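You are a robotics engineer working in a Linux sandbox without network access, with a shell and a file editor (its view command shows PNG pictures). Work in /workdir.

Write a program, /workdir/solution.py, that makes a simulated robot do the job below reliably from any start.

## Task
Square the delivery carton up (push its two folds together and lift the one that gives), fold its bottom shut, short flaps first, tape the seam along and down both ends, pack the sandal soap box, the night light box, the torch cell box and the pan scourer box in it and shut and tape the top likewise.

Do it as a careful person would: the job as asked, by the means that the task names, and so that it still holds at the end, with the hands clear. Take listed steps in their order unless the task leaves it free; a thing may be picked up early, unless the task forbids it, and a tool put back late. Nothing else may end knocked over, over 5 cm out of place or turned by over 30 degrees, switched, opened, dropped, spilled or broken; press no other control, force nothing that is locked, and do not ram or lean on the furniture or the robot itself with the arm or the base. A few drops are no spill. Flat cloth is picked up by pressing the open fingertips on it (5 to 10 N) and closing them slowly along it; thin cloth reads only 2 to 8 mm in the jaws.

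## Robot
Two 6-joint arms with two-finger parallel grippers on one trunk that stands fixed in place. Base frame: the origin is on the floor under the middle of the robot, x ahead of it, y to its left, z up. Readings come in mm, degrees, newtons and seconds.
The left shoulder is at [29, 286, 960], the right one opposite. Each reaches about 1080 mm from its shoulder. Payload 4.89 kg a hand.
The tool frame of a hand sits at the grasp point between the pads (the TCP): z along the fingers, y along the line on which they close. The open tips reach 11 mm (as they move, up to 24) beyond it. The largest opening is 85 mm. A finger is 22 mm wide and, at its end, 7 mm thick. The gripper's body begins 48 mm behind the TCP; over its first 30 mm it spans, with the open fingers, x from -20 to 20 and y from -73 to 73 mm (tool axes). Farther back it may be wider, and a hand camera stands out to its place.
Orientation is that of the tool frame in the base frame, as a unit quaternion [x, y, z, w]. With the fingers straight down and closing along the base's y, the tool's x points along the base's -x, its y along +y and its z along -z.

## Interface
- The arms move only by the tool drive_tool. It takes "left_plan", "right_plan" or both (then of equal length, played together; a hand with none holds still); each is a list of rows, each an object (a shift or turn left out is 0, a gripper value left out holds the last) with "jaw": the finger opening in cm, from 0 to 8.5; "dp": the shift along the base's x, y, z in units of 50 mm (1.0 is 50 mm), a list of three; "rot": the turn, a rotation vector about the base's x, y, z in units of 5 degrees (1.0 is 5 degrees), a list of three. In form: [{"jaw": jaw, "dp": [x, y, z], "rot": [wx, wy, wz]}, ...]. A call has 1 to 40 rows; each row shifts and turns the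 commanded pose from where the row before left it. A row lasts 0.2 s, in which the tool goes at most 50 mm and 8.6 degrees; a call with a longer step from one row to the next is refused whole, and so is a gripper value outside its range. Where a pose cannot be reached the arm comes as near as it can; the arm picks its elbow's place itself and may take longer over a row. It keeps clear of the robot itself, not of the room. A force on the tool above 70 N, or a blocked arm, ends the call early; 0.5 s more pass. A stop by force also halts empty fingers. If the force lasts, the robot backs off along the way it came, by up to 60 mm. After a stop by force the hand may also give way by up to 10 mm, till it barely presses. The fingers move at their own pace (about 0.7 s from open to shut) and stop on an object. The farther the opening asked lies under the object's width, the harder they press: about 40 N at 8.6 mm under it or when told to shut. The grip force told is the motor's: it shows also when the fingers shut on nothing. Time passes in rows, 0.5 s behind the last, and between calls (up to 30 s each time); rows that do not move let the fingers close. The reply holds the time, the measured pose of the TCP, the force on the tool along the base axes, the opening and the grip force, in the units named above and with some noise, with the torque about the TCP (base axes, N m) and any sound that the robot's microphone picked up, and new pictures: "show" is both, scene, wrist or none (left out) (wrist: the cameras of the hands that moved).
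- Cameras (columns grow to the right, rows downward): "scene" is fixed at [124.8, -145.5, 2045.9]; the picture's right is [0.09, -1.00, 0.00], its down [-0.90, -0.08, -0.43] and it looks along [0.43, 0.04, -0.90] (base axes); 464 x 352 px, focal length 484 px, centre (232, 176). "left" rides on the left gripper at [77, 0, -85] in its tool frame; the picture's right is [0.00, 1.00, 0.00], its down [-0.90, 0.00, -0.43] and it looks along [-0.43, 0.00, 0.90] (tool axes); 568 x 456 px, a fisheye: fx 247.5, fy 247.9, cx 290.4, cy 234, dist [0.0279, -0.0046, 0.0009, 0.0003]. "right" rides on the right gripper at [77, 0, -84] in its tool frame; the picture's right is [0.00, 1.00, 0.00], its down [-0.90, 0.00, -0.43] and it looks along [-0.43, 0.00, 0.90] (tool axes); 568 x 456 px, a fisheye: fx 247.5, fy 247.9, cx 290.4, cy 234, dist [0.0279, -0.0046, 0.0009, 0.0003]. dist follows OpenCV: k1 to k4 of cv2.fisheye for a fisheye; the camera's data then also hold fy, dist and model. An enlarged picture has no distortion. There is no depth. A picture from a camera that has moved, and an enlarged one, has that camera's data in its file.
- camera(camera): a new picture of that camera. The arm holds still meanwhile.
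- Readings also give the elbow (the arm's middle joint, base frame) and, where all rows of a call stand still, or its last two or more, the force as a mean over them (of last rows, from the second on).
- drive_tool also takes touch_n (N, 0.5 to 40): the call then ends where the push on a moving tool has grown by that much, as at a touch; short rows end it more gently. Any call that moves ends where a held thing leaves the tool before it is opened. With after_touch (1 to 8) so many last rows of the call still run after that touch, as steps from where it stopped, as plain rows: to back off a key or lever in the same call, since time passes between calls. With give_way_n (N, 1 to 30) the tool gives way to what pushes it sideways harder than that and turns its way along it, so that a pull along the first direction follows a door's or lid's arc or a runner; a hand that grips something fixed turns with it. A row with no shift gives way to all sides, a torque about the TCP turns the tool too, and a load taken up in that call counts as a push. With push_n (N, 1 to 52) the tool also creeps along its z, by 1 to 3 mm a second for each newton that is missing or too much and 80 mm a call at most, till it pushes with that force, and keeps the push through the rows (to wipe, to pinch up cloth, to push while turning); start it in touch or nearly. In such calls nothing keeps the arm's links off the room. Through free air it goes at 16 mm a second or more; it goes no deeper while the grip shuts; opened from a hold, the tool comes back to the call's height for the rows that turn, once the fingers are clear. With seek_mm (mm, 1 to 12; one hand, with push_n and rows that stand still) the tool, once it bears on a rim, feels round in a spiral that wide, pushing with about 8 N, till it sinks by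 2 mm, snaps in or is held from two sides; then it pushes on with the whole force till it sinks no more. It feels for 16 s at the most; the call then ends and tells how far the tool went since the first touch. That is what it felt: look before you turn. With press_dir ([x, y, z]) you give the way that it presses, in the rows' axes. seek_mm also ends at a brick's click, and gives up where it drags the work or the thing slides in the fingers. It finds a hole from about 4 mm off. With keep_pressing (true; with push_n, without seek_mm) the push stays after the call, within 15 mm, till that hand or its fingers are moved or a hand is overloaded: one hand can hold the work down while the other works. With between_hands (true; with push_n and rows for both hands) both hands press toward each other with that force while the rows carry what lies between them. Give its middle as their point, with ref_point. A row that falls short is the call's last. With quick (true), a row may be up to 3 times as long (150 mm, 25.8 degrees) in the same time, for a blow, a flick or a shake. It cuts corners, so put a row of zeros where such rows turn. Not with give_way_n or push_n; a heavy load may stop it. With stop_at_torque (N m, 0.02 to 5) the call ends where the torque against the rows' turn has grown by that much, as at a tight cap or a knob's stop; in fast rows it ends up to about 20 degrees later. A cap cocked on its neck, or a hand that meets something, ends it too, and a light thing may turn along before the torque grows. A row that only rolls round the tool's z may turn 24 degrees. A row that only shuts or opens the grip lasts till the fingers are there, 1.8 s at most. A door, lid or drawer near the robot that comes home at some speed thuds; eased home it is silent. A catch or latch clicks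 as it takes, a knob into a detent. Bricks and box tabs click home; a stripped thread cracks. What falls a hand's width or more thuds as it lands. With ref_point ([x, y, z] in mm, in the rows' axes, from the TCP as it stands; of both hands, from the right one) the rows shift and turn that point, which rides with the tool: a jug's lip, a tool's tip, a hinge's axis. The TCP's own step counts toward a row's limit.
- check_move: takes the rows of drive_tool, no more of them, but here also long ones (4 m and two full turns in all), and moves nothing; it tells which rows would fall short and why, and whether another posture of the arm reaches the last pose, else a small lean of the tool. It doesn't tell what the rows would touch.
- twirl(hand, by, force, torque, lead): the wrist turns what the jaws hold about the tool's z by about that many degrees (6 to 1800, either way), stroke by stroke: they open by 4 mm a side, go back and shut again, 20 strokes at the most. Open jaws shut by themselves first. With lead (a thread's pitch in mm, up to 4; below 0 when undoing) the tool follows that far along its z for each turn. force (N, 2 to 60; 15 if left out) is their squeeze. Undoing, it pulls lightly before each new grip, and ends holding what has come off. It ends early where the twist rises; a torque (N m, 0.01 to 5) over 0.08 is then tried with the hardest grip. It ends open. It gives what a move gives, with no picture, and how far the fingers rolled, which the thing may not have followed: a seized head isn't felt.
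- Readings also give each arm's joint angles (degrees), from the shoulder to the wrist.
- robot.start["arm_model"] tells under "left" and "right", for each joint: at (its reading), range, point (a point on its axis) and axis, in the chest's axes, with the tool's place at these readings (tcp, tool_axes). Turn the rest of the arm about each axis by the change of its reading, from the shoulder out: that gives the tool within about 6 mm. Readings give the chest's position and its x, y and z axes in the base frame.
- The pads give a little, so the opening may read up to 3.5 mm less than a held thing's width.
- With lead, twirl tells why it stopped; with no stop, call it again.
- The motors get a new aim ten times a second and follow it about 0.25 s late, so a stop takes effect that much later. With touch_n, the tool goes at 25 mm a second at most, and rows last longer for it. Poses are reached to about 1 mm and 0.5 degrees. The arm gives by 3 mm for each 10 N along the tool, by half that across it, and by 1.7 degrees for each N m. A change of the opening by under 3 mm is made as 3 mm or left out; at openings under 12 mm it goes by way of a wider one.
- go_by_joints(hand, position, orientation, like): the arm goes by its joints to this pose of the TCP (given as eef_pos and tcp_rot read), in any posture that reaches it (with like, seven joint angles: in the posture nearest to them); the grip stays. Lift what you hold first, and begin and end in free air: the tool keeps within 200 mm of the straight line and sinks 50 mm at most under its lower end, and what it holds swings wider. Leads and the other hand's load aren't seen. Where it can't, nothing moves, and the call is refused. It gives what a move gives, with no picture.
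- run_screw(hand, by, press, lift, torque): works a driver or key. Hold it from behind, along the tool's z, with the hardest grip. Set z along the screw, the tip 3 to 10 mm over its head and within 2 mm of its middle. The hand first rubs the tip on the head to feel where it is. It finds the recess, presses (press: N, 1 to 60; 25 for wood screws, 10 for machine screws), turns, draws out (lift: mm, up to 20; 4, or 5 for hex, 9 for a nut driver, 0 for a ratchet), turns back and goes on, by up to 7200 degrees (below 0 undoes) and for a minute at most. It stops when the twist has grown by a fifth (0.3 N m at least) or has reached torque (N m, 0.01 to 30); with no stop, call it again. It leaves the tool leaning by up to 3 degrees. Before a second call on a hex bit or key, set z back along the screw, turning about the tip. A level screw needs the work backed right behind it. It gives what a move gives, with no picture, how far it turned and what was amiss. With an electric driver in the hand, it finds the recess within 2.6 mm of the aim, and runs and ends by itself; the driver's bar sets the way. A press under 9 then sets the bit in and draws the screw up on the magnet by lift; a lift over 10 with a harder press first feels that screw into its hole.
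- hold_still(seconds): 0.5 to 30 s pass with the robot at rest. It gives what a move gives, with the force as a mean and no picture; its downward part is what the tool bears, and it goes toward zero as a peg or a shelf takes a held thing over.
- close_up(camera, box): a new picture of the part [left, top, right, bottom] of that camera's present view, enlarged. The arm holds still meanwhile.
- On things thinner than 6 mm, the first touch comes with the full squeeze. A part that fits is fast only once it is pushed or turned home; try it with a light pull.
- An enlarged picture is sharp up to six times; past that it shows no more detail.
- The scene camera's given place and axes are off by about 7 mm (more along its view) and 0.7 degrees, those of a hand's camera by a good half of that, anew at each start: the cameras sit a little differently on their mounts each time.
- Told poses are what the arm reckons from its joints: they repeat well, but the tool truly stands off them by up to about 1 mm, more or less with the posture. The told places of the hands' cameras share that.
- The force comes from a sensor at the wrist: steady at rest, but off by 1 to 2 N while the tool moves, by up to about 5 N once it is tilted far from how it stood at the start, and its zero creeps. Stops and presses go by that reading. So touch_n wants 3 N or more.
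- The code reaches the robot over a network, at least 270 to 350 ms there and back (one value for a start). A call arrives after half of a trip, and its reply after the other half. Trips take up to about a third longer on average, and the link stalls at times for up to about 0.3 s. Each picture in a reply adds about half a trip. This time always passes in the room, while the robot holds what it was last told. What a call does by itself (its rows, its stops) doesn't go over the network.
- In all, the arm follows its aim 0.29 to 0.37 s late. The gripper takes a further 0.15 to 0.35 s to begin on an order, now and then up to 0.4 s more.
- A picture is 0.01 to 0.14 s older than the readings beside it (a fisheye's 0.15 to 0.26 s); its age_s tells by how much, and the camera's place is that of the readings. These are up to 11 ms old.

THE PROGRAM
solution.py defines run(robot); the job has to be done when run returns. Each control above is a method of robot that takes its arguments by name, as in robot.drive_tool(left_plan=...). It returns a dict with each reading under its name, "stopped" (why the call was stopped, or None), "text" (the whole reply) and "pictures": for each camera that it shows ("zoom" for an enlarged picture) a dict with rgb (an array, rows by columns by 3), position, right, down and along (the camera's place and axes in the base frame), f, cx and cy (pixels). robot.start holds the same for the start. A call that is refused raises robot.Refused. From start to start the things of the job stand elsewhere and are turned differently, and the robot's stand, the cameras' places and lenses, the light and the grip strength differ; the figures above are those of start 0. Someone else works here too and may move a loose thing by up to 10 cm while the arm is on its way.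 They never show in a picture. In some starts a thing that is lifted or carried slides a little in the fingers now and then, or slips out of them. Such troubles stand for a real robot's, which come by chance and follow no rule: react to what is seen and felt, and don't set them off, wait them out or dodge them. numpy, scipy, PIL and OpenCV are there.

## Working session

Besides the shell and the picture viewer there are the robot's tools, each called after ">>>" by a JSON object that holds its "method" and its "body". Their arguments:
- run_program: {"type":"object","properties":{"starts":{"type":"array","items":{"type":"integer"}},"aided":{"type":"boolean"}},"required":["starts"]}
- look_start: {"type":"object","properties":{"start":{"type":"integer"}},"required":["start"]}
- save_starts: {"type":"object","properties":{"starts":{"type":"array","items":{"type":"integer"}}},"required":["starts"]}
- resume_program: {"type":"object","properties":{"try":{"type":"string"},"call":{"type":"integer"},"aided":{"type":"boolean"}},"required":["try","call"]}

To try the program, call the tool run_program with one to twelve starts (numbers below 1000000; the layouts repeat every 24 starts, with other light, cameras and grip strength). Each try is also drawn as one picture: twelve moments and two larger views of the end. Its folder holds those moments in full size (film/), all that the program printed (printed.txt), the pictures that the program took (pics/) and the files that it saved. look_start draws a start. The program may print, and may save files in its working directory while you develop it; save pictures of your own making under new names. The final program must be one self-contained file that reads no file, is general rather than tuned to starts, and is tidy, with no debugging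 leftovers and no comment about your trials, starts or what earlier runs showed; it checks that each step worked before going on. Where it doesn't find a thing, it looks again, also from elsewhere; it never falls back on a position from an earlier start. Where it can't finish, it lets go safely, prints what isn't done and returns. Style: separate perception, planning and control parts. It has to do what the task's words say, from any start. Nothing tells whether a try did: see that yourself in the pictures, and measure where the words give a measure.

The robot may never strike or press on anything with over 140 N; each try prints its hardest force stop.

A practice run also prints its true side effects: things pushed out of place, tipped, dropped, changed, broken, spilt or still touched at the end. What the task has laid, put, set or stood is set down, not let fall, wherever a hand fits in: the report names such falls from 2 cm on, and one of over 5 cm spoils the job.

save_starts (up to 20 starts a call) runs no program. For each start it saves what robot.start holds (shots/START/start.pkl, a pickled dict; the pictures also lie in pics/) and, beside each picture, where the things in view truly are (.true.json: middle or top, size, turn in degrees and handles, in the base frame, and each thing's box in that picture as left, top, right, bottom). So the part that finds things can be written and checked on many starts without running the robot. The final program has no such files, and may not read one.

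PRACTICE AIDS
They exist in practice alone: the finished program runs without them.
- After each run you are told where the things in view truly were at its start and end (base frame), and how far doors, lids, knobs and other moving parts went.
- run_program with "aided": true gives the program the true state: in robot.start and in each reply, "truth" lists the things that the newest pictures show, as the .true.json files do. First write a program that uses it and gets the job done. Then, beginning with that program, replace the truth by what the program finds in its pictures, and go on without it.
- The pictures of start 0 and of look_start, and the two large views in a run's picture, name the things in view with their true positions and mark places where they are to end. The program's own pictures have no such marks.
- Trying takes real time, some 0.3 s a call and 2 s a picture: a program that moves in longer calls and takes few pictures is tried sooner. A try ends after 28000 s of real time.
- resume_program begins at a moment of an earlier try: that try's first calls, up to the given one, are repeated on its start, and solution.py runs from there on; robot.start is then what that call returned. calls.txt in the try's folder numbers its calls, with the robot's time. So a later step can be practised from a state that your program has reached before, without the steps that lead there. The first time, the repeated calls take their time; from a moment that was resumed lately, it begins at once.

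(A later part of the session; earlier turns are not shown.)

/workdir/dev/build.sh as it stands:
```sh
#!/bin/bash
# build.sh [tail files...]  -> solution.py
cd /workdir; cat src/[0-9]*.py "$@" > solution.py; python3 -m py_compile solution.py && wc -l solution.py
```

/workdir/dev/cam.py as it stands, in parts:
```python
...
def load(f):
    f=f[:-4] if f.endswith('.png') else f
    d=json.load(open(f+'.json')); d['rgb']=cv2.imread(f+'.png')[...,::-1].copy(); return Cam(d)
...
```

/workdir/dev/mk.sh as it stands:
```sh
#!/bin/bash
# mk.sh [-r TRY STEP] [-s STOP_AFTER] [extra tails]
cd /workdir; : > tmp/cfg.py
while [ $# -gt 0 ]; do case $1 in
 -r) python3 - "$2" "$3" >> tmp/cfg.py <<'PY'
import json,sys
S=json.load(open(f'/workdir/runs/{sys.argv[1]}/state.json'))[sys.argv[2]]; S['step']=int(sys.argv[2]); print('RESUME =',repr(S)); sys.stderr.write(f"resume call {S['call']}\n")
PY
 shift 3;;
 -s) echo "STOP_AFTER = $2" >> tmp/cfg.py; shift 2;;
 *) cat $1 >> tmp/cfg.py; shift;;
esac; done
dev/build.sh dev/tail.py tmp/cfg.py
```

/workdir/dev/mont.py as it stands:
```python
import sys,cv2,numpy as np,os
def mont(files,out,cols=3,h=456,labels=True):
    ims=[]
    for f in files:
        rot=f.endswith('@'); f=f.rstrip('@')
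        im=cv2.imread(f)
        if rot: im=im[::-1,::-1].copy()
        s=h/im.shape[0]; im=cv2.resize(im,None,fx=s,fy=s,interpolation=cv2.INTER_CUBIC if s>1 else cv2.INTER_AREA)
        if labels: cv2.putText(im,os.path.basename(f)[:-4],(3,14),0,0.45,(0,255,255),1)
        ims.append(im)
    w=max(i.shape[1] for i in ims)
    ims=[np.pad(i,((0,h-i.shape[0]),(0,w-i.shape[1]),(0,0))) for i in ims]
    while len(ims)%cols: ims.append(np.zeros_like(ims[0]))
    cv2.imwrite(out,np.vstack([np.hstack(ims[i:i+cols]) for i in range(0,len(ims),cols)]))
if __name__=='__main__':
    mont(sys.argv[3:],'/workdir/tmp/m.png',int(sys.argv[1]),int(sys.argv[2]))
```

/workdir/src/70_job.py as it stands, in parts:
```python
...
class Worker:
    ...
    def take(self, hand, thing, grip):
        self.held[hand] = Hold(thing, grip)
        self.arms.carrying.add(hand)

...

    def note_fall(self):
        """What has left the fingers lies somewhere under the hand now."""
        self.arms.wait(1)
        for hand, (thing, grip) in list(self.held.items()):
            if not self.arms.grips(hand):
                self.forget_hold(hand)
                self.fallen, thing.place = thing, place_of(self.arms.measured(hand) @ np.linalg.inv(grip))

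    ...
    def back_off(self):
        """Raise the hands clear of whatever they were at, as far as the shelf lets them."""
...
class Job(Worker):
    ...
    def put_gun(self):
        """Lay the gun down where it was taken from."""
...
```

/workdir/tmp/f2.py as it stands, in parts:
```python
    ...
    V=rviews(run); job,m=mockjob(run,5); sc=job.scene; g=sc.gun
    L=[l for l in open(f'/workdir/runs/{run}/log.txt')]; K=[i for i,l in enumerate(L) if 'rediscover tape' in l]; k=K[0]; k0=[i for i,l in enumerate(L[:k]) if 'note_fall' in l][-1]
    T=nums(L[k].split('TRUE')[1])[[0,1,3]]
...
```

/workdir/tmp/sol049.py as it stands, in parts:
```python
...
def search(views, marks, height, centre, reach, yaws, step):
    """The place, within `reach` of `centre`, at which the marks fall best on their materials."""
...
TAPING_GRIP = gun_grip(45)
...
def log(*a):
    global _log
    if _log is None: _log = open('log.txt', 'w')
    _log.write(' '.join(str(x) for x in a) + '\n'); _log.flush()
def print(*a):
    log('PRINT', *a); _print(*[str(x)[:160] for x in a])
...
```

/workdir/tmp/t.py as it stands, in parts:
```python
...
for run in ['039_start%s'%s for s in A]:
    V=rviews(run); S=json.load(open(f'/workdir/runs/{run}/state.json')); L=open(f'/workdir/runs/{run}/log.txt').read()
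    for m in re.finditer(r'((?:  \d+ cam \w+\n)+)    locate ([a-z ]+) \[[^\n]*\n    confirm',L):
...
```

>>> {"method": "run_program", "body": {"starts": [27,32,33,35,43,46,59], "aided": true}}

```text
start 27: the program ran to its end; ended at 937 s after 288 calls; force stops 0; side effects: none; picture: runs/049_start27/film.png
truly, at the start (base frame, mm): delivery carton middle [401.0, -95.0, 742.0], turned -107.0 degrees; sandal soap box middle [380.0, 127.0, 760.0], turned -5.0 degrees; delivery carton inside top [358.0, -82.0, 818.0], turned -107.0 degrees; night light box middle [383.0, 205.0, 762.0], turned -10.0 degrees; torch cell box middle [403.0, 281.0, 758.0], turned -6.0 degrees; pan scourer box middle [406.0, 360.0, 763.0], turned -11.0 degrees; delivery carton front top flap middle [486.0, -121.0, 742.0], turned to 0.0 degrees (shut 90.0, open 0.0); delivery carton back top flap middle [442.0, -264.0, 751.0], turned to 0.0 degrees (shut 90.0, open 0.0); delivery carton left top flap middle [492.0, -86.0, 748.0], turned to 0.0 degrees (shut 90.0, open 0.0); carton leaflet middle [737.0, -134.0, 873.0], turned -105.0 degrees; delivery carton back wall middle [357.0, -238.0, 751.0], turned to 178.0 degrees (shut 90.0, open 0.0); delivery carton left wall middle [411.0, -61.0, 748.0], turned to 2.0 degrees (shut 90.0, open 0.0); delivery carton left bottom flap middle [330.0, -36.0, 748.0], turned to 0.0 degrees (shut 90.0, open 0.0); delivery carton front bottom flap middle [316.0, -69.0, 742.0], turned to 0.0 degrees (shut 90.0, open 0.0); delivery carton back bottom flap middle [272.0, -212.0, 751.0], turned to 0.0 degrees (shut 90.0, open 0.0); picking tray middle [393.0, 243.0, 747.0], turned -8.0 degrees
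truly, at the end (base frame, mm): delivery carton middle [383.0, -122.0, 742.0], turned -60.0 degrees; sandal soap box middle [380.0, 127.0, 760.0], turned -5.0 degrees; delivery carton inside top [344.0, -144.0, 818.0], turned -60.0 degrees; night light box middle [383.0, 205.0, 762.0], turned -10.0 degrees; torch cell box middle [403.0, 281.0, 758.0], turned -6.0 degrees; pan scourer box middle [406.0, 360.0, 763.0], turned -11.0 degrees; delivery carton back wall middle [383.0, -123.0, 895.0], turned to 90.4 degrees (shut 90.0, open 0.0); delivery carton back top flap middle [460.0, -78.0, 895.0], turned to 1.2 degrees (shut 90.0, open 0.0); delivery carton back bottom flap middle [340.0, -148.0, 857.0], turned to 90.5 degrees (shut 90.0, open 0.0); delivery carton right bottom flap middle [382.0, -208.0, 819.0], turned to 93.8 degrees (shut 90.0, open 0.0); delivery carton left wall middle [327.0, -25.0, 819.0], turned to 89.6 degrees (shut 90.0, open 0.0); delivery carton right wall middle [439.0, -219.0, 819.0], turned to 89.6 degrees (shut 90.0, open 0.0); delivery carton left top flap middle [401.0, 17.0, 819.0], turned to -0.0 degrees (shut 90.0, open 0.0); delivery carton right top flap middle [513.0, -177.0, 818.0], turned to -0.1 degrees (shut 90.0, open 0.0); delivery carton front bottom flap middle [339.0, -147.0, 780.0], turned to 90.3 degrees (shut 90.0, open 0.0); delivery carton front top flap middle [460.0, -78.0, 742.0], turned to 0.3 degrees (shut 90.0, open 0.0)
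truly, parts that move: delivery carton front top flap turns from 90 (shut) to 0 (open) degrees: 0 at the start, 0 to 1 on the way, 0.3 at the end; delivery carton back top flap turns from 90 (shut) to 0 (open) degrees: 0 at the start, 0 to 3.5 on the way, 1.2 at the end; delivery carton left top flap turns from 90 (shut) to 0 (open) degrees: 0 at the start, 0 to 0 on the way, -0 at the end; delivery carton back wall turns from 90 (shut) to 0 (open) degrees: 178 at the start, 45 to 178 on the way, 90.4 at the end; delivery carton left wall turns from 90 (shut) to 0 (open) degrees: 2 at the start, 2 to 135 on the way, 89.6 at the end; delivery carton left bottom flap turns from 90 (shut) to 0 (open) degrees: 0 at the start, 0 to 149 on the way, 93.1 at the end; delivery carton front bottom flap turns from 90 (shut) to 0 (open) degrees: 0 at the start, 0 to 90.4 on the way, 90.3 at the end; delivery carton back bottom flap turns from 90 (shut) to 0 (open) degrees: 0 at the start, 0 to 90.6 on the way, 90.5 at the end
Could not tape the bottom: what the right hand held has slipped out

start 32: the program ran to its end; ended at 608 s after 189 calls; force stops 0; side effects: none; picture: runs/049_start32/film.png
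truly, at the start (base frame, mm): delivery carton middle [613.0, -119.0, 742.0], turned -73.0 degrees; sandal soap box middle [665.0, 165.0, 760.0], turned 107.0 degrees; delivery carton inside top [570.0, -132.0, 818.0], turned -73.0 degrees; night light box middle [591.0, 139.0, 762.0], turned 102.0 degrees; torch cell box middle [513.0, 128.0, 758.0], turned 106.0 degrees; pan scourer box middle [440.0, 101.0, 763.0], turned 101.0 degrees; picking tray middle [552.0, 133.0, 747.0], turned 104.0 degrees; delivery carton left bottom flap middle [521.0, -111.0, 748.0], turned to 0.0 degrees (shut 90.0, open 0.0); delivery carton front bottom flap middle [528.0, -146.0, 742.0], turned to 0.0 degrees (shut 90.0, open 0.0); delivery carton back bottom flap middle [573.0, -289.0, 751.0], turned to 0.0 degrees (shut 90.0, open 0.0); delivery carton left wall middle [602.0, -86.0, 748.0], turned to 2.0 degrees (shut 90.0, open 0.0); delivery carton back wall middle [658.0, -262.0, 751.0], turned to 178.0 degrees (shut 90.0, open 0.0); delivery carton left top flap middle [684.0, -60.0, 748.0], turned to 0.0 degrees (shut 90.0, open 0.0); delivery carton front top flap middle [698.0, -92.0, 742.0], turned to 0.0 degrees (shut 90.0, open 0.0); delivery carton back top flap middle [743.0, -235.0, 751.0], turned to 0.0 degrees (shut 90.0, open 0.0)
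truly, at the end (base frame, mm): sandal soap box middle [665.0, 165.0, 760.0], turned 107.0 degrees; night light box middle [591.0, 139.0, 762.0], turned 102.0 degrees; torch cell box middle [513.0, 128.0, 758.0], turned 106.0 degrees; pan scourer box middle [440.0, 101.0, 763.0], turned 101.0 degrees; delivery carton back wall middle [566.0, -178.0, 895.0], turned to 89.1 degrees (shut 90.0, open 0.0); delivery carton back bottom flap middle [519.0, -196.0, 857.0], turned to 90.4 degrees (shut 90.0, open 0.0); delivery carton left wall middle [528.0, -75.0, 819.0], turned to 90.9 degrees (shut 90.0, open 0.0); delivery carton back top flap middle [650.0, -148.0, 894.0], turned to 1.5 degrees (shut 90.0, open 0.0); delivery carton right wall middle [605.0, -284.0, 819.0], turned to 90.9 degrees (shut 90.0, open 0.0); delivery carton front bottom flap middle [520.0, -198.0, 780.0], turned to 90.3 degrees (shut 90.0, open 0.0); delivery carton left top flap middle [608.0, -45.0, 819.0], turned to -0.0 degrees (shut 90.0, open 0.0); delivery carton right top flap middle [685.0, -255.0, 819.0], turned to -0.0 degrees (shut 90.0, open 0.0); picking tray middle [552.0, 133.0, 747.0], turned 104.0 degrees
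truly, parts that move: delivery carton left bottom flap turns from 90 (shut) to 0 (open) degrees: 0 at the start, 0 to 153.5 on the way, 92.3 at the end; delivery carton front bottom flap turns from 90 (shut) to 0 (open) degrees: 0 at the start, 0 to 90.4 on the way, 90.3 at the end; delivery carton back bottom flap turns from 90 (shut) to 0 (open) degrees: 0 at the start, 0 to 90.5 on the way, 90.4 at the end; delivery carton left wall turns from 90 (shut) to 0 (open) degrees: 2 at the start, 2 to 135 on the way, 90.9 at the end; delivery carton back wall turns from 90 (shut) to 0 (open) degrees: 178 at the start, 45 to 178 on the way, 89.1 at the end; delivery carton left top flap turns from 90 (shut) to 0 (open) degrees: 0 at the start, 0 to 0 on the way, -0 at the end; delivery carton front top flap turns from 90 (shut) to 0 (open) degrees: 0 at the start, -0.1 to 0.7 on the way, 0.1 at the end; delivery carton back top flap turns from 90 (shut) to 0 (open) degrees: 0 at the start, 0 to 3.4 on the way, 1.5 at the end
Could not tape the bottom: what the right hand held has slipped out

start 33: the program ran to its end; ended at 663 s after 208 calls; force stops 0; side effects: none; picture: runs/049_start33/film.png
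truly, at the start (base frame, mm): delivery carton middle [764.0, -180.0, 742.0], turned -53.0 degrees; sandal soap box middle [497.0, 77.0, 760.0], turned -72.0 degrees; delivery carton inside top [729.0, -207.0, 818.0], turned -53.0 degrees; night light box middle [571.0, 105.0, 762.0], turned -77.0 degrees; torch cell box middle [648.0, 118.0, 758.0], turned -73.0 degrees; pan scourer box middle [721.0, 146.0, 763.0], turned -78.0 degrees; picking tray middle [609.0, 111.0, 747.0], turned -75.0 degrees; delivery carton left bottom flap middle [675.0, -203.0, 748.0], turned to 0.0 degrees (shut 90.0, open 0.0); delivery carton front bottom flap middle [693.0, -234.0, 742.0], turned to 0.0 degrees (shut 90.0, open 0.0); delivery carton back bottom flap middle [783.0, -354.0, 751.0], turned to 0.0 degrees (shut 90.0, open 0.0); delivery carton left wall middle [743.0, -152.0, 748.0], turned to 2.0 degrees (shut 90.0, open 0.0); delivery carton back wall middle [854.0, -300.0, 751.0], turned to 178.0 degrees (shut 90.0, open 0.0)
truly, at the end (base frame, mm): delivery carton middle [684.0, -170.0, 742.0], turned -81.0 degrees; sandal soap box middle [497.0, 77.0, 760.0], turned -72.0 degrees; delivery carton inside top [640.0, -177.0, 819.0], turned -81.0 degrees; night light box middle [571.0, 105.0, 762.0], turned -77.0 degrees; torch cell box middle [648.0, 118.0, 758.0], turned -73.0 degrees; pan scourer box middle [721.0, 146.0, 763.0], turned -78.0 degrees; delivery carton back wall middle [684.0, -170.0, 896.0], turned to 90.1 degrees (shut 90.0, open 0.0); delivery carton back bottom flap middle [634.0, -178.0, 857.0], turned to 90.4 degrees (shut 90.0, open 0.0); delivery carton back top flap middle [771.0, -155.0, 895.0], turned to 1.3 degrees (shut 90.0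, open 0.0); delivery carton left bottom flap middle [627.0, -105.0, 819.0], turned to 91.3 degrees (shut 90.0, open 0.0); delivery carton left wall middle [666.0, -59.0, 819.0], turned to 89.9 degrees (shut 90.0, open 0.0); delivery carton right bottom flap middle [654.0, -250.0, 819.0], turned to 95.8 degrees (shut 90.0, open 0.0); delivery carton right wall middle [702.0, -280.0, 819.0], turned to 89.9 degrees (shut 90.0, open 0.0); delivery carton front bottom flap middle [634.0, -178.0, 780.0], turned to 89.8 degrees (shut 90.0, open 0.0); delivery carton right top flap middle [786.0, -265.0, 819.0], turned to 1.3 degrees (shut 90.0, open 0.0); delivery carton left top flap middle [749.0, -45.0, 819.0], turned to -0.0 degrees (shut 90.0, open 0.0)
truly, parts that move: delivery carton left bottom flap turns from 90 (shut) to 0 (open) degrees: 0 at the start, 0 to 141.4 on the way, 91.3 at the end; delivery carton front bottom flap turns from 90 (shut) to 0 (open) degrees: 0 at the start, 0 to 90 on the way, 89.8 at the end; delivery carton back bottom flap turns from 90 (shut) to 0 (open) degrees: 0 at the start, 0 to 90.6 on the way, 90.4 at the end; delivery carton left wall turns from 90 (shut) to 0 (open) degrees: 2 at the start, 2 to 135 on the way, 89.9 at the end; delivery carton back wall turns from 90 (shut) to 0 (open) degrees: 178 at the start, 45 to 178 on the way, 90.1 at the end; delivery carton left top flap turns from 90 (shut) to 0 (open) degrees: 0 at the start, -0.9 to 0.5 on the way, -0 at the end; delivery carton front top flap turns from 90 (shut) to 0 (open) degrees: 0 at the start, -0.5 to 0.1 on the way, -0.5 at the end; delivery carton back top flap turns from 90 (shut) to 0 (open) degrees: 0 at the start, -0.7 to 2.4 on the way, 1.3 at the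 end
Could not tape the bottom: what the right hand held has slipped out

start 35: the program ran to its end; ended at 890 s after 262 calls; force stops 0; side effects: tape gun on the floor; picture: runs/049_start35/film.png
truly, at the start (base frame, mm): sandal soap box middle [858.0, 200.0, 760.0], turned 122.0 degrees; delivery carton inside top [734.0, -192.0, 818.0], turned -78.0 degrees; night light box middle [794.0, 154.0, 762.0], turned 117.0 degrees; torch cell box middle [722.0, 123.0, 758.0], turned 121.0 degrees; pan scourer box middle [658.0, 78.0, 763.0], turned 116.0 degrees; delivery carton left bottom flap middle [687.0, -166.0, 748.0], turned to 0.0 degrees (shut 90.0, open 0.0); delivery carton front bottom flap middle [690.0, -202.0, 742.0], turned to 0.0 degrees (shut 90.0, open 0.0); delivery carton back bottom flap middle [723.0, -348.0, 751.0], turned to 0.0 degrees (shut 90.0, open 0.0); picking tray middle [758.0, 139.0, 747.0], turned 119.0 degrees; delivery carton left wall middle [770.0, -148.0, 748.0], turned to 2.0 degrees (shut 90.0, open 0.0); delivery carton back wall middle [809.0, -329.0, 751.0], turned to 178.0 degrees (shut 90.0, open 0.0); delivery carton left top flap middle [852.0, -130.0, 748.0], turned to 0.0 degrees (shut 90.0, open 0.0)
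truly, at the end (base frame, mm): delivery carton middle [782.0, -319.0, 866.0], turned -36.0 degrees; sandal soap box middle [858.0, 200.0, 760.0], turned 122.0 degrees; delivery carton inside top [827.0, -257.0, 911.0], turned -36.0 degrees; night light box middle [794.0, 154.0, 762.0], turned 117.0 degrees; torch cell box middle [722.0, 123.0, 758.0], turned 121.0 degrees; pan scourer box middle [658.0, 78.0, 763.0], turned 116.0 degrees
truly, parts that move: delivery carton left bottom flap turns from 90 (shut) to 0 (open) degrees: 0 at the start, 0 to 152.5 on the way, 94.7 at the end; delivery carton front bottom flap turns from 90 (shut) to 0 (open) degrees: 0 at the start, 0 to 90.7 on the way, 90.7 at the end; delivery carton back bottom flap turns from 90 (shut) to 0 (open) degrees: 0 at the start, 0 to 90.5 on the way, 90.5 at the end; delivery carton left wall turns from 90 (shut) to 0 (open) degrees: 2 at the start, 2 to 135 on the way, 90.5 at the end; delivery carton back wall turns from 90 (shut) to 0 (open) degrees: 178 at the start, 45 to 178 on the way, 89.5 at the end; delivery carton left top flap turns from 90 (shut) to 0 (open) degrees: 0 at the start, -0.1 to 0 on the way, -0.1 at the end; delivery carton front top flap turns from 90 (shut) to 0 (open) degrees: 0 at the start, -0.3 to 0.3 on the way, -0.3 at the end; delivery carton back top flap turns from 90 (shut) to 0 (open) degrees: 0 at the start, 0 to 16.7 on the way, 4.2 at the end
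Could not tape the bottom: what the right hand held has slipped out
Could not tape the bottom: the tape gun has fallen out of sight
Could not tape the bottom: the tape gun has fallen out of sight
Could not tape the bottom: the tape gun has fallen out of sight
Could not tape the bottom: the tape gun has fallen out of sight
Not done: tape the bottom; lay the carton on its side; set the carton on its bottom; open the top; pack the torch cell box; pack the sandal soap box; pack the night light

start 43: the program ran to its end; ended at 457 s after 136 calls; force stops 0; side effects: none; picture: runs/049_start43/film.png
truly, at the start (base frame, mm): delivery carton middle [785.0, -168.0, 742.0], turned -64.0 degrees; sandal soap box middle [590.0, -35.0, 760.0], turned 15.0 degrees; delivery carton inside top [745.0, -188.0, 818.0], turned -64.0 degrees; night light box middle [566.0, 39.0, 762.0], turned 10.0 degrees; torch cell box middle [558.0, 117.0, 758.0], turned 14.0 degrees; pan scourer box middle [534.0, 192.0, 763.0], turned 9.0 degrees; picking tray middle [562.0, 78.0, 747.0], turned 12.0 degrees; delivery carton back bottom flap middle [771.0, -342.0, 751.0], turned to 0.0 degrees (shut 90.0, open 0.0); delivery carton front bottom flap middle [705.0, -207.0, 742.0], turned to 0.0 degrees (shut 90.0, open 0.0); delivery carton left bottom flap middle [693.0, -174.0, 748.0], turned to 0.0 degrees (shut 90.0, open 0.0); delivery carton back wall middle [851.0, -303.0, 751.0], turned to 178.0 degrees (shut 90.0, open 0.0); delivery carton left wall middle [770.0, -137.0, 748.0], turned to 2.0 degrees (shut 90.0, open 0.0); delivery carton back top flap middle [931.0, -264.0, 751.0], turned to 0.0 degrees (shut 90.0, open 0.0); delivery carton front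 top flap middle [865.0, -129.0, 742.0], turned to 0.0 degrees (shut 90.0, open 0.0); delivery carton left top flap middle [846.0, -99.0, 748.0], turned to 0.0 degrees (shut 90.0, open 0.0)
truly, at the end (base frame, mm): delivery carton middle [675.0, -304.0, 866.0], turned -30.0 degrees; sandal soap box middle [590.0, -35.0, 760.0], turned 15.0 degrees; delivery carton inside top [713.0, -238.0, 911.0], turned -30.0 degrees; night light box middle [566.0, 39.0, 762.0], turned 10.0 degrees; torch cell box middle [558.0, 117.0, 758.0], turned 14.0 degrees; pan scourer box middle [534.0, 192.0, 763.0], turned 9.0 degrees
truly, parts that move: delivery carton back bottom flap turns from 90 (shut) to 0 (open) degrees: 0 at the start, 0 to 90.3 on the way, 53.3 at the end; delivery carton front bottom flap turns from 90 (shut) to 0 (open) degrees: 0 at the start, 0 to 90.3 on the way, 53.2 at the end; delivery carton left bottom flap turns from 90 (shut) to 0 (open) degrees: 0 at the start, 0 to 143.2 on the way, 87.6 at the end; delivery carton back wall turns from 90 (shut) to 0 (open) degrees: 178 at the start, 45 to 178 on the way, 90.6 at the end; delivery carton left wall turns from 90 (shut) to 0 (open) degrees: 2 at the start, 2 to 135 on the way, 89.4 at the end; delivery carton back top flap turns from 90 (shut) to 0 (open) degrees: 0 at the start, 0 to 1.3 on the way, 1.1 at the end; delivery carton front top flap turns from 90 (shut) to 0 (open) degrees: 0 at the start, 0 to 0.4 on the way, 0.4 at the end; delivery carton left top flap turns from 90 (shut) to 0 (open) degrees: 0 at the start, 0 to 0 on the way, -0 at the end
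Could not tape the bottom: what the right hand held has slipped out
Could not tape the bottom: the tape gun is out of reach
Could not tape the bottom: the tape gun is out of reach
Could not tape the bottom: the tape gun is out of reach
Could not tape the bottom: the tape gun is out of reach
Not done: tape the bottom; lay the carton on its side; set the carton on its bottom; open the top; pack the torch cell box; pack the sandal soap box; pack the night light

start 46: the program ran to its end; ended at 467 s after 145 calls; force stops 0; side effects: none; picture: runs/049_start46/film.png
truly, at the start (base frame, mm): delivery carton middle [802.0, -177.0, 742.0], turned -75.0 degrees; sandal soap box middle [861.0, 182.0, 760.0], turned 103.0 degrees; delivery carton inside top [759.0, -188.0, 818.0], turned -75.0 degrees; night light box middle [786.0, 161.0, 762.0], turned 98.0 degrees; torch cell box middle [707.0, 156.0, 758.0], turned 102.0 degrees; pan scourer box middle [632.0, 135.0, 763.0], turned 97.0 degrees; delivery carton back bottom flap middle [754.0, -345.0, 751.0], turned to 0.0 degrees (shut 90.0, open 0.0); delivery carton front bottom flap middle [716.0, -200.0, 742.0], turned to 0.0 degrees (shut 90.0, open 0.0); delivery carton left bottom flap middle [711.0, -165.0, 748.0], turned to 0.0 degrees (shut 90.0, open 0.0); picking tray middle [746.0, 159.0, 747.0], turned 100.0 degrees; delivery carton back wall middle [840.0, -322.0, 751.0], turned to 178.0 degrees (shut 90.0, open 0.0); delivery carton left wall middle [793.0, -143.0, 748.0], turned to 2.0 degrees (shut 90.0, open 0.0)
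truly, at the end (base frame, mm): delivery carton middle [694.0, -163.0, 866.0], turned -40.0 degrees; sandal soap box middle [861.0, 182.0, 760.0], turned 103.0 degrees; delivery carton inside top [742.0, -104.0, 911.0], turned -40.0 degrees; night light box middle [786.0, 161.0, 762.0], turned 98.0 degrees; torch cell box middle [707.0, 156.0, 758.0], turned 102.0 degrees; pan scourer box middle [632.0, 135.0, 763.0], turned 97.0 degrees
truly, parts that move: delivery carton back bottom flap turns from 90 (shut) to 0 (open) degrees: 0 at the start, 0 to 90.4 on the way, 53.3 at the end; delivery carton front bottom flap turns from 90 (shut) to 0 (open) degrees: 0 at the start, 0 to 90.4 on the way, 53.3 at the end; delivery carton left bottom flap turns from 90 (shut) to 0 (open) degrees: 0 at the start, 0 to 151.6 on the way, 91.8 at the end; delivery carton back wall turns from 90 (shut) to 0 (open) degrees: 178 at the start, 45 to 178 on the way, 90.5 at the end; delivery carton left wall turns from 90 (shut) to 0 (open) degrees: 2 at the start, 2 to 135 on the way, 89.5 at the end; delivery carton left top flap turns from 90 (shut) to 0 (open) degrees: 0 at the start, 0 to 0 on the way, -0 at the end; delivery carton front top flap turns from 90 (shut) to 0 (open) degrees: 0 at the start, 0 to 0.8 on the way, 0.8 at the end; delivery carton back top flap turns from 90 (shut) to 0 (open) degrees: 0 at the start, 0 to 0.6 on the way, 0.6 at the end
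Could not tape the bottom: what the right hand held has slipped out
Could not tape the bottom: the tape gun is out of reach
Could not tape the bottom: the tape gun is out of reach
Could not tape the bottom: the tape gun is out of reach
Could not tape the bottom: the tape gun is out of reach
Not done: tape the bottom; lay the carton on its side; set the carton on its bottom; open the top; pack the torch cell box; pack the sandal soap box; pack the night light

start 59: the program ran to its end; ended at 587 s after 175 calls; force stops 0; side effects: none; picture: runs/049_start59/film.png
truly, at the start (base frame, mm): delivery carton middle [777.0, -182.0, 742.0], turned -78.0 degrees; sandal soap box middle [858.0, 200.0, 760.0], turned 122.0 degrees; delivery carton inside top [734.0, -192.0, 818.0], turned -78.0 degrees; night light box middle [794.0, 155.0, 762.0], turned 117.0 degrees; torch cell box middle [722.0, 123.0, 758.0], turned 121.0 degrees; pan scourer box middle [658.0, 78.0, 763.0], turned 116.0 degrees; delivery carton front bottom flap middle [690.0, -201.0, 742.0], turned to 0.0 degrees (shut 90.0, open 0.0); delivery carton left bottom flap middle [687.0, -166.0, 748.0], turned to 0.0 degrees (shut 90.0, open 0.0); delivery carton back bottom flap middle [723.0, -348.0, 751.0], turned to 0.0 degrees (shut 90.0, open 0.0); delivery carton left wall middle [770.0, -148.0, 748.0], turned to 2.0 degrees (shut 90.0, open 0.0); delivery carton back wall middle [809.0, -329.0, 751.0], turned to 178.0 degrees (shut 90.0, open 0.0); picking tray middle [758.0, 139.0, 747.0], turned 119.0 degrees; delivery carton left top flap middle [852.0, -130.0, 748.0], turned to 0.0 degrees (shut 90.0, open 0.0); delivery carton front top flap middle [864.0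, -163.0, 742.0], turned to 0.0 degrees (shut 90.0, open 0.0); delivery carton back top flap middle [896.0, -309.0, 751.0], turned to 0.0 degrees (shut 90.0, open 0.0)
truly, at the end (base frame, mm): delivery carton middle [660.0, -207.0, 866.0], turned -38.0 degrees; sandal soap box middle [858.0, 200.0, 760.0], turned 122.0 degrees; delivery carton inside top [707.0, -147.0, 911.0], turned -38.0 degrees; night light box middle [794.0, 155.0, 762.0], turned 117.0 degrees; torch cell box middle [722.0, 123.0, 758.0], turned 121.0 degrees; pan scourer box middle [658.0, 78.0, 763.0], turned 116.0 degrees
truly, parts that move: delivery carton front bottom flap turns from 90 (shut) to 0 (open) degrees: 0 at the start, 0 to 90.3 on the way, 52.6 at the end; delivery carton left bottom flap turns from 90 (shut) to 0 (open) degrees: 0 at the start, 0 to 150.1 on the way, 90.5 at the end; delivery carton back bottom flap turns from 90 (shut) to 0 (open) degrees: 0 at the start, 0 to 90.4 on the way, 52.6 at the end; delivery carton left wall turns from 90 (shut) to 0 (open) degrees: 2 at the start, 2 to 135 on the way, 90 at the end; delivery carton back wall turns from 90 (shut) to 0 (open) degrees: 178 at the start, 45 to 178 on the way, 90 at the end; delivery carton left top flap turns from 90 (shut) to 0 (open) degrees: 0 at the start, 0 to 0.1 on the way, 0.1 at the end; delivery carton front top flap turns from 90 (shut) to 0 (open) degrees: 0 at the start, 0 to 0.4 on the way, 0.3 at the end; delivery carton back top flap turns from 90 (shut) to 0 (open) degrees: 0 at the start, 0 to 0.3 on the way, 0.2 at the end
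Could not tape the bottom: what the right hand held has slipped out
Could not tape the bottom: what the right hand held has slipped out
Could not tape the bottom: the tape gun is out of reach
Could not tape the bottom: the tape gun is out of reach
Could not tape the bottom: the tape gun is out of reach
Could not tape the bottom: the tape gun is out of reach
Not done: tape the bottom; lay the carton on its side; set the carton on its bottom; open the top; pack the torch cell box; pack the sandal soap box; pack the night light
```

```bash
cd /workdir; for r in runs/049_*; do echo "## $r"; awk '/INJECTED|slipped out/,0' $r/log.txt | grep -E 'INJECTED|rediscover|rake_gun|spin_gun|hand_over|PRINT|place for' | cut -c1-150 | uniq | head -14; done
```

```text
## runs/049_start27
    INJECTED DROP gun ['tape_seam', 'put_gun', 'travel', 'glide', 'move', '_drive'] 19 40
PRINT Could not tape the bottom: what the right hand held has slipped out
    rediscover tape gun True [ 696.5 -689.9  175. ] 180  TRUE [ 696. -690.  761.  175.]
  193 t616 hand_over:2215 r17 L[ 407.2  119.5 1202.6] F[0.2 1.  1. ] w50/0 
  194 t618 hand_over:2216 r3 L[ 407.1  119.5 1202.6] F[0.1 2.1 0.6] w22/36 
  196 t623 spin_gun:2206 r10 R[ 372.4   49.5 1195.7] F[-1.1 -0.3  0.4] w50/0 
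  197 t633 spin_gun:2207 r39 L[ 407.8  119.4 1201.9] F[0.2 0.7 0.3] w22/35 
  198 t637 hand_over:2215 r17 R[ 404.4   92.9 1145. ] F[-1.3 -0.6 -0.2] w50/0 
  199 t639 hand_over:2216 r3 R[ 404.6   93.6 1145.2] F[-1.1  2.7  1.4] w22/36 
  201 t644 spin_gun:2210 r5 L[ 408.3  146.2 1272.1] F[0.3 0.8 0.2] w50/0 
    place for carton [ 384.1 -122.6  -60. ]
## runs/049_start32
    INJECTED DROP gun ['tape_seam', 'lay_tape', 'travel', 'glide', 'move', '_drive'] 14 19
PRINT Could not tape the bottom: what the right hand held has slipped out
    place for carton [ 566.4 -179.6  -70. ]
## runs/049_start33
    INJECTED DROP gun ['go', 'tape_seam', 'lay_tape', 'nudge', 'move', '_drive'] 4 7
PRINT Could not tape the bottom: what the right hand held has slipped out
    place for carton [ 681.2 -169.5  -80. ]
## runs/049_start35
    INJECTED DROP gun ['tape_seam', 'put_gun', 'travel', 'glide', 'move', '_drive'] 3 40
PRINT Could not tape the bottom: what the right hand held has slipped out
    rediscover tape gun False [790.  184.  -40.8] 0  TRUE [ 545.   -3. 1209.  -44.]
PRINT Could not tape the bottom: the tape gun has fallen out of sight
    rediscover tape gun False [790.  184.  -40.8] 0  TRUE [ 545.   -3. 1209.  -44.]
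PRINT Could not tape the bottom: the tape gun has fallen out of sight
    rediscover tape gun False [790.  184.  -40.8] 0  TRUE [ 545.   -3. 1209.  -44.]
PRINT Could not tape the bottom: the tape gun has fallen out of sight
    rediscover tape gun False [790.  184.  -40.8] 0  TRUE [ 545.   -3. 1209.  -44.]
PRINT Could not tape the bottom: the tape gun has fallen out of sight
PRINT Not done: tape the bottom; lay the carton on its side; set the carton on its bottom; open the top; pack the torch cell box; pack the sandal soap
## runs/049_start43
    INJECTED DROP gun ['attempt', 'go', 'tape_seam', 'lay_tape', 'move', '_drive'] 9 9
PRINT Could not tape the bottom: what the right hand held has slipped out
    rediscover tape gun True [1190.6 -515.5  140.7] 270  TRUE [1191. -515.  772.  141.]
PRINT Could not tape the bottom: the tape gun is out of reach
PRINT Not done: tape the bottom; lay the carton on its side; set the carton on its bottom; open the top; pack the torch cell box; pack the sandal soap
## runs/049_start46
    INJECTED DROP gun ['attempt', 'go', 'tape_seam', 'lay_tape', 'move', '_drive'] 5 9
PRINT Could not tape the bottom: what the right hand held has slipped out
    rediscover tape gun True [1068.2 -472.1   98.9] 270  TRUE [1068. -471.  772.   99.]
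PRINT Could not tape the bottom: the tape gun is out of reach
PRINT Not done: tape the bottom; lay the carton on its side; set the carton on its bottom; open the top; pack the torch cell box; pack the sandal soap
## runs/049_start59
PRINT Could not tape the bottom: what the right hand held has slipped out
    rediscover tape gun True [ 944.6 -600.4   30. ] 0  TRUE [ 945. -601.  769.   30.]
    INJECTED DROP gun ['lay_tape', 'approach', 'travel', 'glide', 'move', '_drive'] 6 9
PRINT Could not tape the bottom: what the right hand held has slipped out
    rediscover tape gun True [1181.9 -407.1  136.5] 0  TRUE [1182. -407.  769.  136.]
PRINT Could not tape the bottom: the tape gun is out of reach
PRINT Not done: tape the bottom; lay the carton on its side; set the carton on its bottom; open the top; pack the torch cell box; pack the sandal soap
```

```bash
cd /workdir && cat > dev/fell.py <<'EOF'
# fell.py RUN.. > tail : resume states right after the gun's (last) fall in these runs; prints the calls to resume from
import json,re,sys
out=[]
for run in sys.argv[1:]:
    L=open(f'/workdir/runs/{run}/log.txt').read().split('\n'); i=max(k for k,l in enumerate(L) if 'slipped out' in l and 'tape' in l)
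    j=next(k for k in range(i,len(L)) if 'note_fall' in L[k]); step=[l for l in L[:i] if l.startswith('==')][-1].split()[1]
    S=json.load(open(f'/workdir/runs/{run}/state.json'))[step]; S['step']=int(step); S['call']=int(L[j].split()[0])
    v=[float(x) for x in [l for l in L[:i] if 'locate carton' in l][-1].split('[')[1].split(']')[0].split()]
    S['things'][0][:2]=v[:3],v[3:]; S['jaw']['right']=0
    out.append(([float(x) for x in re.search(r'R\[([^\]]*)',L[j])[1].split()],S)); sys.stderr.write(f'{run} call {S["call"]}\n')
print('FELL =',repr(out))
print('''_rst = _restore
def _restore(job, S):
    _rst(job, S); job.reserved['rest'] = job.scene.gun.place; job.take('right', job.scene.gun, TAPING_GRIP); job.note_fall(); job.back_off()
_run2 = run
def run(robot):
    global RESUME
    RESUME = min(FELL, key=lambda e: np.linalg.norm(np.subtract(e[0], robot.start['right_eef_pos'])))[1]
    _run2(robot)
def _stop(self, *a): self.put_gun(); raise Done
Job.lay_tape = _stop''')
EOF
python3 dev/fell.py 048_start32 048_start59 048_start33 047_start59 > tmp/fell_tail.py && dev/mk.sh tmp/fell_tail.py
```

```text
2555 solution.py048_start32 call 85
048_start59 call 122
048_start33 call 95
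047_start59 call 304
```

>>> {"method": "resume_program", "body": {"try": "048_start32", "call": 85, "aided": true}}

```text
start 32: the program ran to its end; ended at 558 s after 79 calls; force stops 0; side effects: none; picture: runs/050_start32/film.png
truly, at the start (base frame, mm): delivery carton middle [613.0, -119.0, 742.0], turned -73.0 degrees; sandal soap box middle [665.0, 165.0, 760.0], turned 107.0 degrees; delivery carton inside top [570.0, -132.0, 818.0], turned -73.0 degrees; night light box middle [591.0, 139.0, 762.0], turned 102.0 degrees; torch cell box middle [513.0, 128.0, 758.0], turned 106.0 degrees; pan scourer box middle [440.0, 101.0, 763.0], turned 101.0 degrees; picking tray middle [552.0, 133.0, 747.0], turned 104.0 degrees; delivery carton left bottom flap middle [521.0, -111.0, 748.0], turned to 0.0 degrees (shut 90.0, open 0.0); delivery carton front bottom flap middle [528.0, -146.0, 742.0], turned to 0.0 degrees (shut 90.0, open 0.0); delivery carton back bottom flap middle [573.0, -289.0, 751.0], turned to 0.0 degrees (shut 90.0, open 0.0); delivery carton left wall middle [602.0, -86.0, 748.0], turned to 2.0 degrees (shut 90.0, open 0.0); delivery carton back wall middle [658.0, -262.0, 751.0], turned to 178.0 degrees (shut 90.0, open 0.0); delivery carton left top flap middle [684.0, -60.0, 748.0], turned to 0.0 degrees (shut 90.0, open 0.0); delivery carton front top flap middle [698.0, -92.0, 742.0], turned to 0.0 degrees (shut 90.0, open 0.0); delivery carton back top flap middle [743.0, -235.0, 751.0], turned to 0.0 degrees (shut 90.0, open 0.0)
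truly, at the end (base frame, mm): delivery carton middle [478.0, -157.0, 866.0], turned -39.0 degrees; sandal soap box middle [665.0, 165.0, 760.0], turned 107.0 degrees; delivery carton inside top [527.0, -98.0, 911.0], turned -39.0 degrees; night light box middle [591.0, 139.0, 762.0], turned 102.0 degrees; torch cell box middle [513.0, 128.0, 758.0], turned 106.0 degrees; pan scourer box middle [440.0, 101.0, 763.0], turned 101.0 degrees; red tape gun middle [757.0, -519.0, 769.0], turned 7.0 degrees; delivery carton right wall middle [613.0, -168.0, 866.0], turned to 90.7 degrees (shut 90.0, open 0.0); delivery carton right top flap middle [612.0, -168.0, 782.0], turned to 0.8 degrees (shut 90.0, open 0.0); delivery carton right bottom flap middle [583.0, -144.0, 915.0], turned to 87.7 degrees (shut 90.0, open 0.0); delivery carton front top flap middle [479.0, -157.0, 778.0], turned to 0.7 degrees (shut 90.0, open 0.0)
truly, parts that move: delivery carton left bottom flap turns from 90 (shut) to 0 (open) degrees: 0 at the start, 0 to 162.8 on the way, 98.5 at the end; delivery carton front bottom flap turns from 90 (shut) to 0 (open) degrees: 0 at the start, 0 to 90.3 on the way, 52.5 at the end; delivery carton back bottom flap turns from 90 (shut) to 0 (open) degrees: 0 at the start, 0 to 90.3 on the way, 52.6 at the end; delivery carton left wall turns from 90 (shut) to 0 (open) degrees: 2 at the start, 2 to 135 on the way, 90.7 at the end; delivery carton back wall turns from 90 (shut) to 0 (open) degrees: 178 at the start, 45 to 178 on the way, 89.3 at the end; delivery carton left top flap turns from 90 (shut) to 0 (open) degrees: 0 at the start, 0 to 0.1 on the way, 0.1 at the end; delivery carton front top flap turns from 90 (shut) to 0 (open) degrees: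 0 at the start, 0 to 0.7 on the way, 0.7 at the end; delivery carton back top flap turns from 90 (shut) to 0 (open) degrees: 0 at the start, 0 to 0.5 on the way, 0.4 at the end
```

>>> {"method": "resume_program", "body": {"try": "048_start33", "call": 95, "aided": true}}

```text
start 33: the program ran to its end; ended at 780 s after 136 calls; force stops 0; side effects: tape gun on the floor; picture: runs/051_start33/film.png
truly, at the start (base frame, mm): delivery carton middle [764.0, -180.0, 742.0], turned -53.0 degrees; sandal soap box middle [497.0, 77.0, 760.0], turned -72.0 degrees; delivery carton inside top [729.0, -207.0, 818.0], turned -53.0 degrees; night light box middle [571.0, 105.0, 762.0], turned -77.0 degrees; torch cell box middle [648.0, 118.0, 758.0], turned -73.0 degrees; pan scourer box middle [721.0, 146.0, 763.0], turned -78.0 degrees; picking tray middle [609.0, 111.0, 747.0], turned -75.0 degrees; delivery carton left bottom flap middle [675.0, -203.0, 748.0], turned to 0.0 degrees (shut 90.0, open 0.0); delivery carton front bottom flap middle [693.0, -234.0, 742.0], turned to 0.0 degrees (shut 90.0, open 0.0); delivery carton back bottom flap middle [783.0, -354.0, 751.0], turned to 0.0 degrees (shut 90.0, open 0.0); delivery carton left wall middle [743.0, -152.0, 748.0], turned to 2.0 degrees (shut 90.0, open 0.0); delivery carton back wall middle [854.0, -300.0, 751.0], turned to 178.0 degrees (shut 90.0, open 0.0)
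truly, at the end (base frame, mm): delivery carton middle [546.0, -225.0, 862.0], turned -52.0 degrees; sandal soap box middle [497.0, 77.0, 760.0], turned -72.0 degrees; delivery carton inside top [606.0, -178.0, 909.0], turned -52.0 degrees; night light box middle [571.0, 105.0, 762.0], turned -77.0 degrees; torch cell box middle [648.0, 118.0, 758.0], turned -73.0 degrees; pan scourer box middle [721.0, 146.0, 763.0], turned -78.0 degrees; delivery carton front bottom flap middle [569.0, -208.0, 937.0], turned to 53.3 degrees (shut 90.0, open 0.0)
truly, parts that move: delivery carton left bottom flap turns from 90 (shut) to 0 (open) degrees: 0 at the start, 0 to 141.1 on the way, 87.3 at the end; delivery carton front bottom flap turns from 90 (shut) to 0 (open) degrees: 0 at the start, 0 to 90.3 on the way, 53.3 at the end; delivery carton back bottom flap turns from 90 (shut) to 0 (open) degrees: 0 at the start, 0 to 90.3 on the way, 53.2 at the end; delivery carton left wall turns from 90 (shut) to 0 (open) degrees: 2 at the start, 2 to 135 on the way, 90.1 at the end; delivery carton back wall turns from 90 (shut) to 0 (open) degrees: 178 at the start, 45 to 178 on the way, 89.9 at the end; delivery carton left top flap turns from 90 (shut) to 0 (open) degrees: 0 at the start, -0.8 to 0.4 on the way, 0.4 at the end; delivery carton front top flap turns from 90 (shut) to 0 (open) degrees: 0 at the start, -0.1 to 0 on the way, -0.1 at the end; delivery carton back top flap turns from 90 (shut) to 0 (open) degrees: 0 at the start, -1 to 0.3 on the way, 0.2 at the end
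Could not tape the bottom: the tape gun has fallen out of sight
Could not tape the bottom: the tape gun has fallen out of sight
Could not tape the bottom: the tape gun has fallen out of sight
Could not tape the bottom: the tape gun has fallen out of sight
Not done: tape the bottom; lay the carton on its side; set the carton on its bottom; open the top; pack the torch cell box; pack the sandal soap box; pack the night light
```

```bash
cd /workdir && for r in runs/050_start32 runs/051_start33; do grep -E 'rediscover|rake_gun|hand_over|PRINT|place for|thud' $r/log.txt | cut -c1-150 | uniq | head -9; done; python3 - <<'EOF'
import re,glob,os
r='/workdir/runs/051_start33'
L=open(r+'/log.txt').read().split('\n'); calls=[int(l.split()[0]) for l in L if re.match(r'  \d+ cam ',l)]
files=[f for f in sorted(glob.glob(r+'/pics/*.png')) if not os.path.basename(f).startswith('000')]; files=files[len(files)-len(calls):]
k=int([l for l in L if 'rake_gun' in l][0].split()[0]); i=max(j for j,c in enumerate(calls) if c<k)
os.system(f'python3 /workdir/dev/mont.py 3 400 {files[i-1]} {files[i]} {files[i+2]}')
EOF
```

```text
    rediscover tape gun True [1052.5 -522.9  172. ] 180  TRUE [1053. -522.  761.  173.]
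  105 t347 rake_gun:2192 r11 R[1006.5 -475.2  789.2] F[-0.9  0.   5. ] w85/0 
  106 t354 rake_gun:2192 r33 R[ 843.2 -484.2  789.1] F[3.4 1.2 6.3] w85/0 
  107 t358 rake_gun:2194 r10 R[ 871.6 -483.2  885.3] F[ 0.8  0.4 -1. ] w85/0 
    rediscover tape gun True [ 918.  -527.3  171.3] 180  TRUE [ 918. -527.  761.  171.]
  133 t449 hand_over:2215 r18 L[ 405.9  119.9 1202. ] F[0.7 0.1 1.7] w50/0 
  134 t451 hand_over:2216 r3 L[ 406.4  119.5 1202.5] F[ 2.2 -1.3  1.9] w22/29 
  138 t472 hand_over:2215 r17 R[ 403.2   92.6 1144.1] F[ 1.1  1.4 -1.5] w50/0 
  139 t474 hand_over:2216 r3 R[ 403.1   92.6 1144.1] F[ 0.3  1.5 -1.2] w22/28 
    rediscover tape gun True [ 936.9 -597.4  123.3] 270  TRUE [ 937. -596.  772.  123.]
  116 t370 rake_gun:2192 r11 R[ 944.4 -494.   817.5] F[ 0.6 -1.4 -0.7] w85/0 
  117 t378 rake_gun:2192 r33 R[ 779.4 -480.8  817. ] F[ 0.6 -2.3 -0.9] w85/0 
  118 t381 rake_gun:2194 r10 R[ 809.1 -482.6  918. ] F[ 0.6 -1.2 -0.9] w85/0 heard: thud 
    rediscover tape gun False [566.  120.  123.4] 270  TRUE [ 842. -568.  776.  149.]
PRINT Could not tape the bottom: the tape gun has fallen out of sight
    rediscover tape gun False [566.  120.  123.4] 270  TRUE [ 842. -568.  776.  149.]
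PRINT Could not tape the bottom: the tape gun has fallen out of sight
    rediscover tape gun False [566.  120.  123.4] 270  TRUE [ 842. -568.  776.  149.]
```

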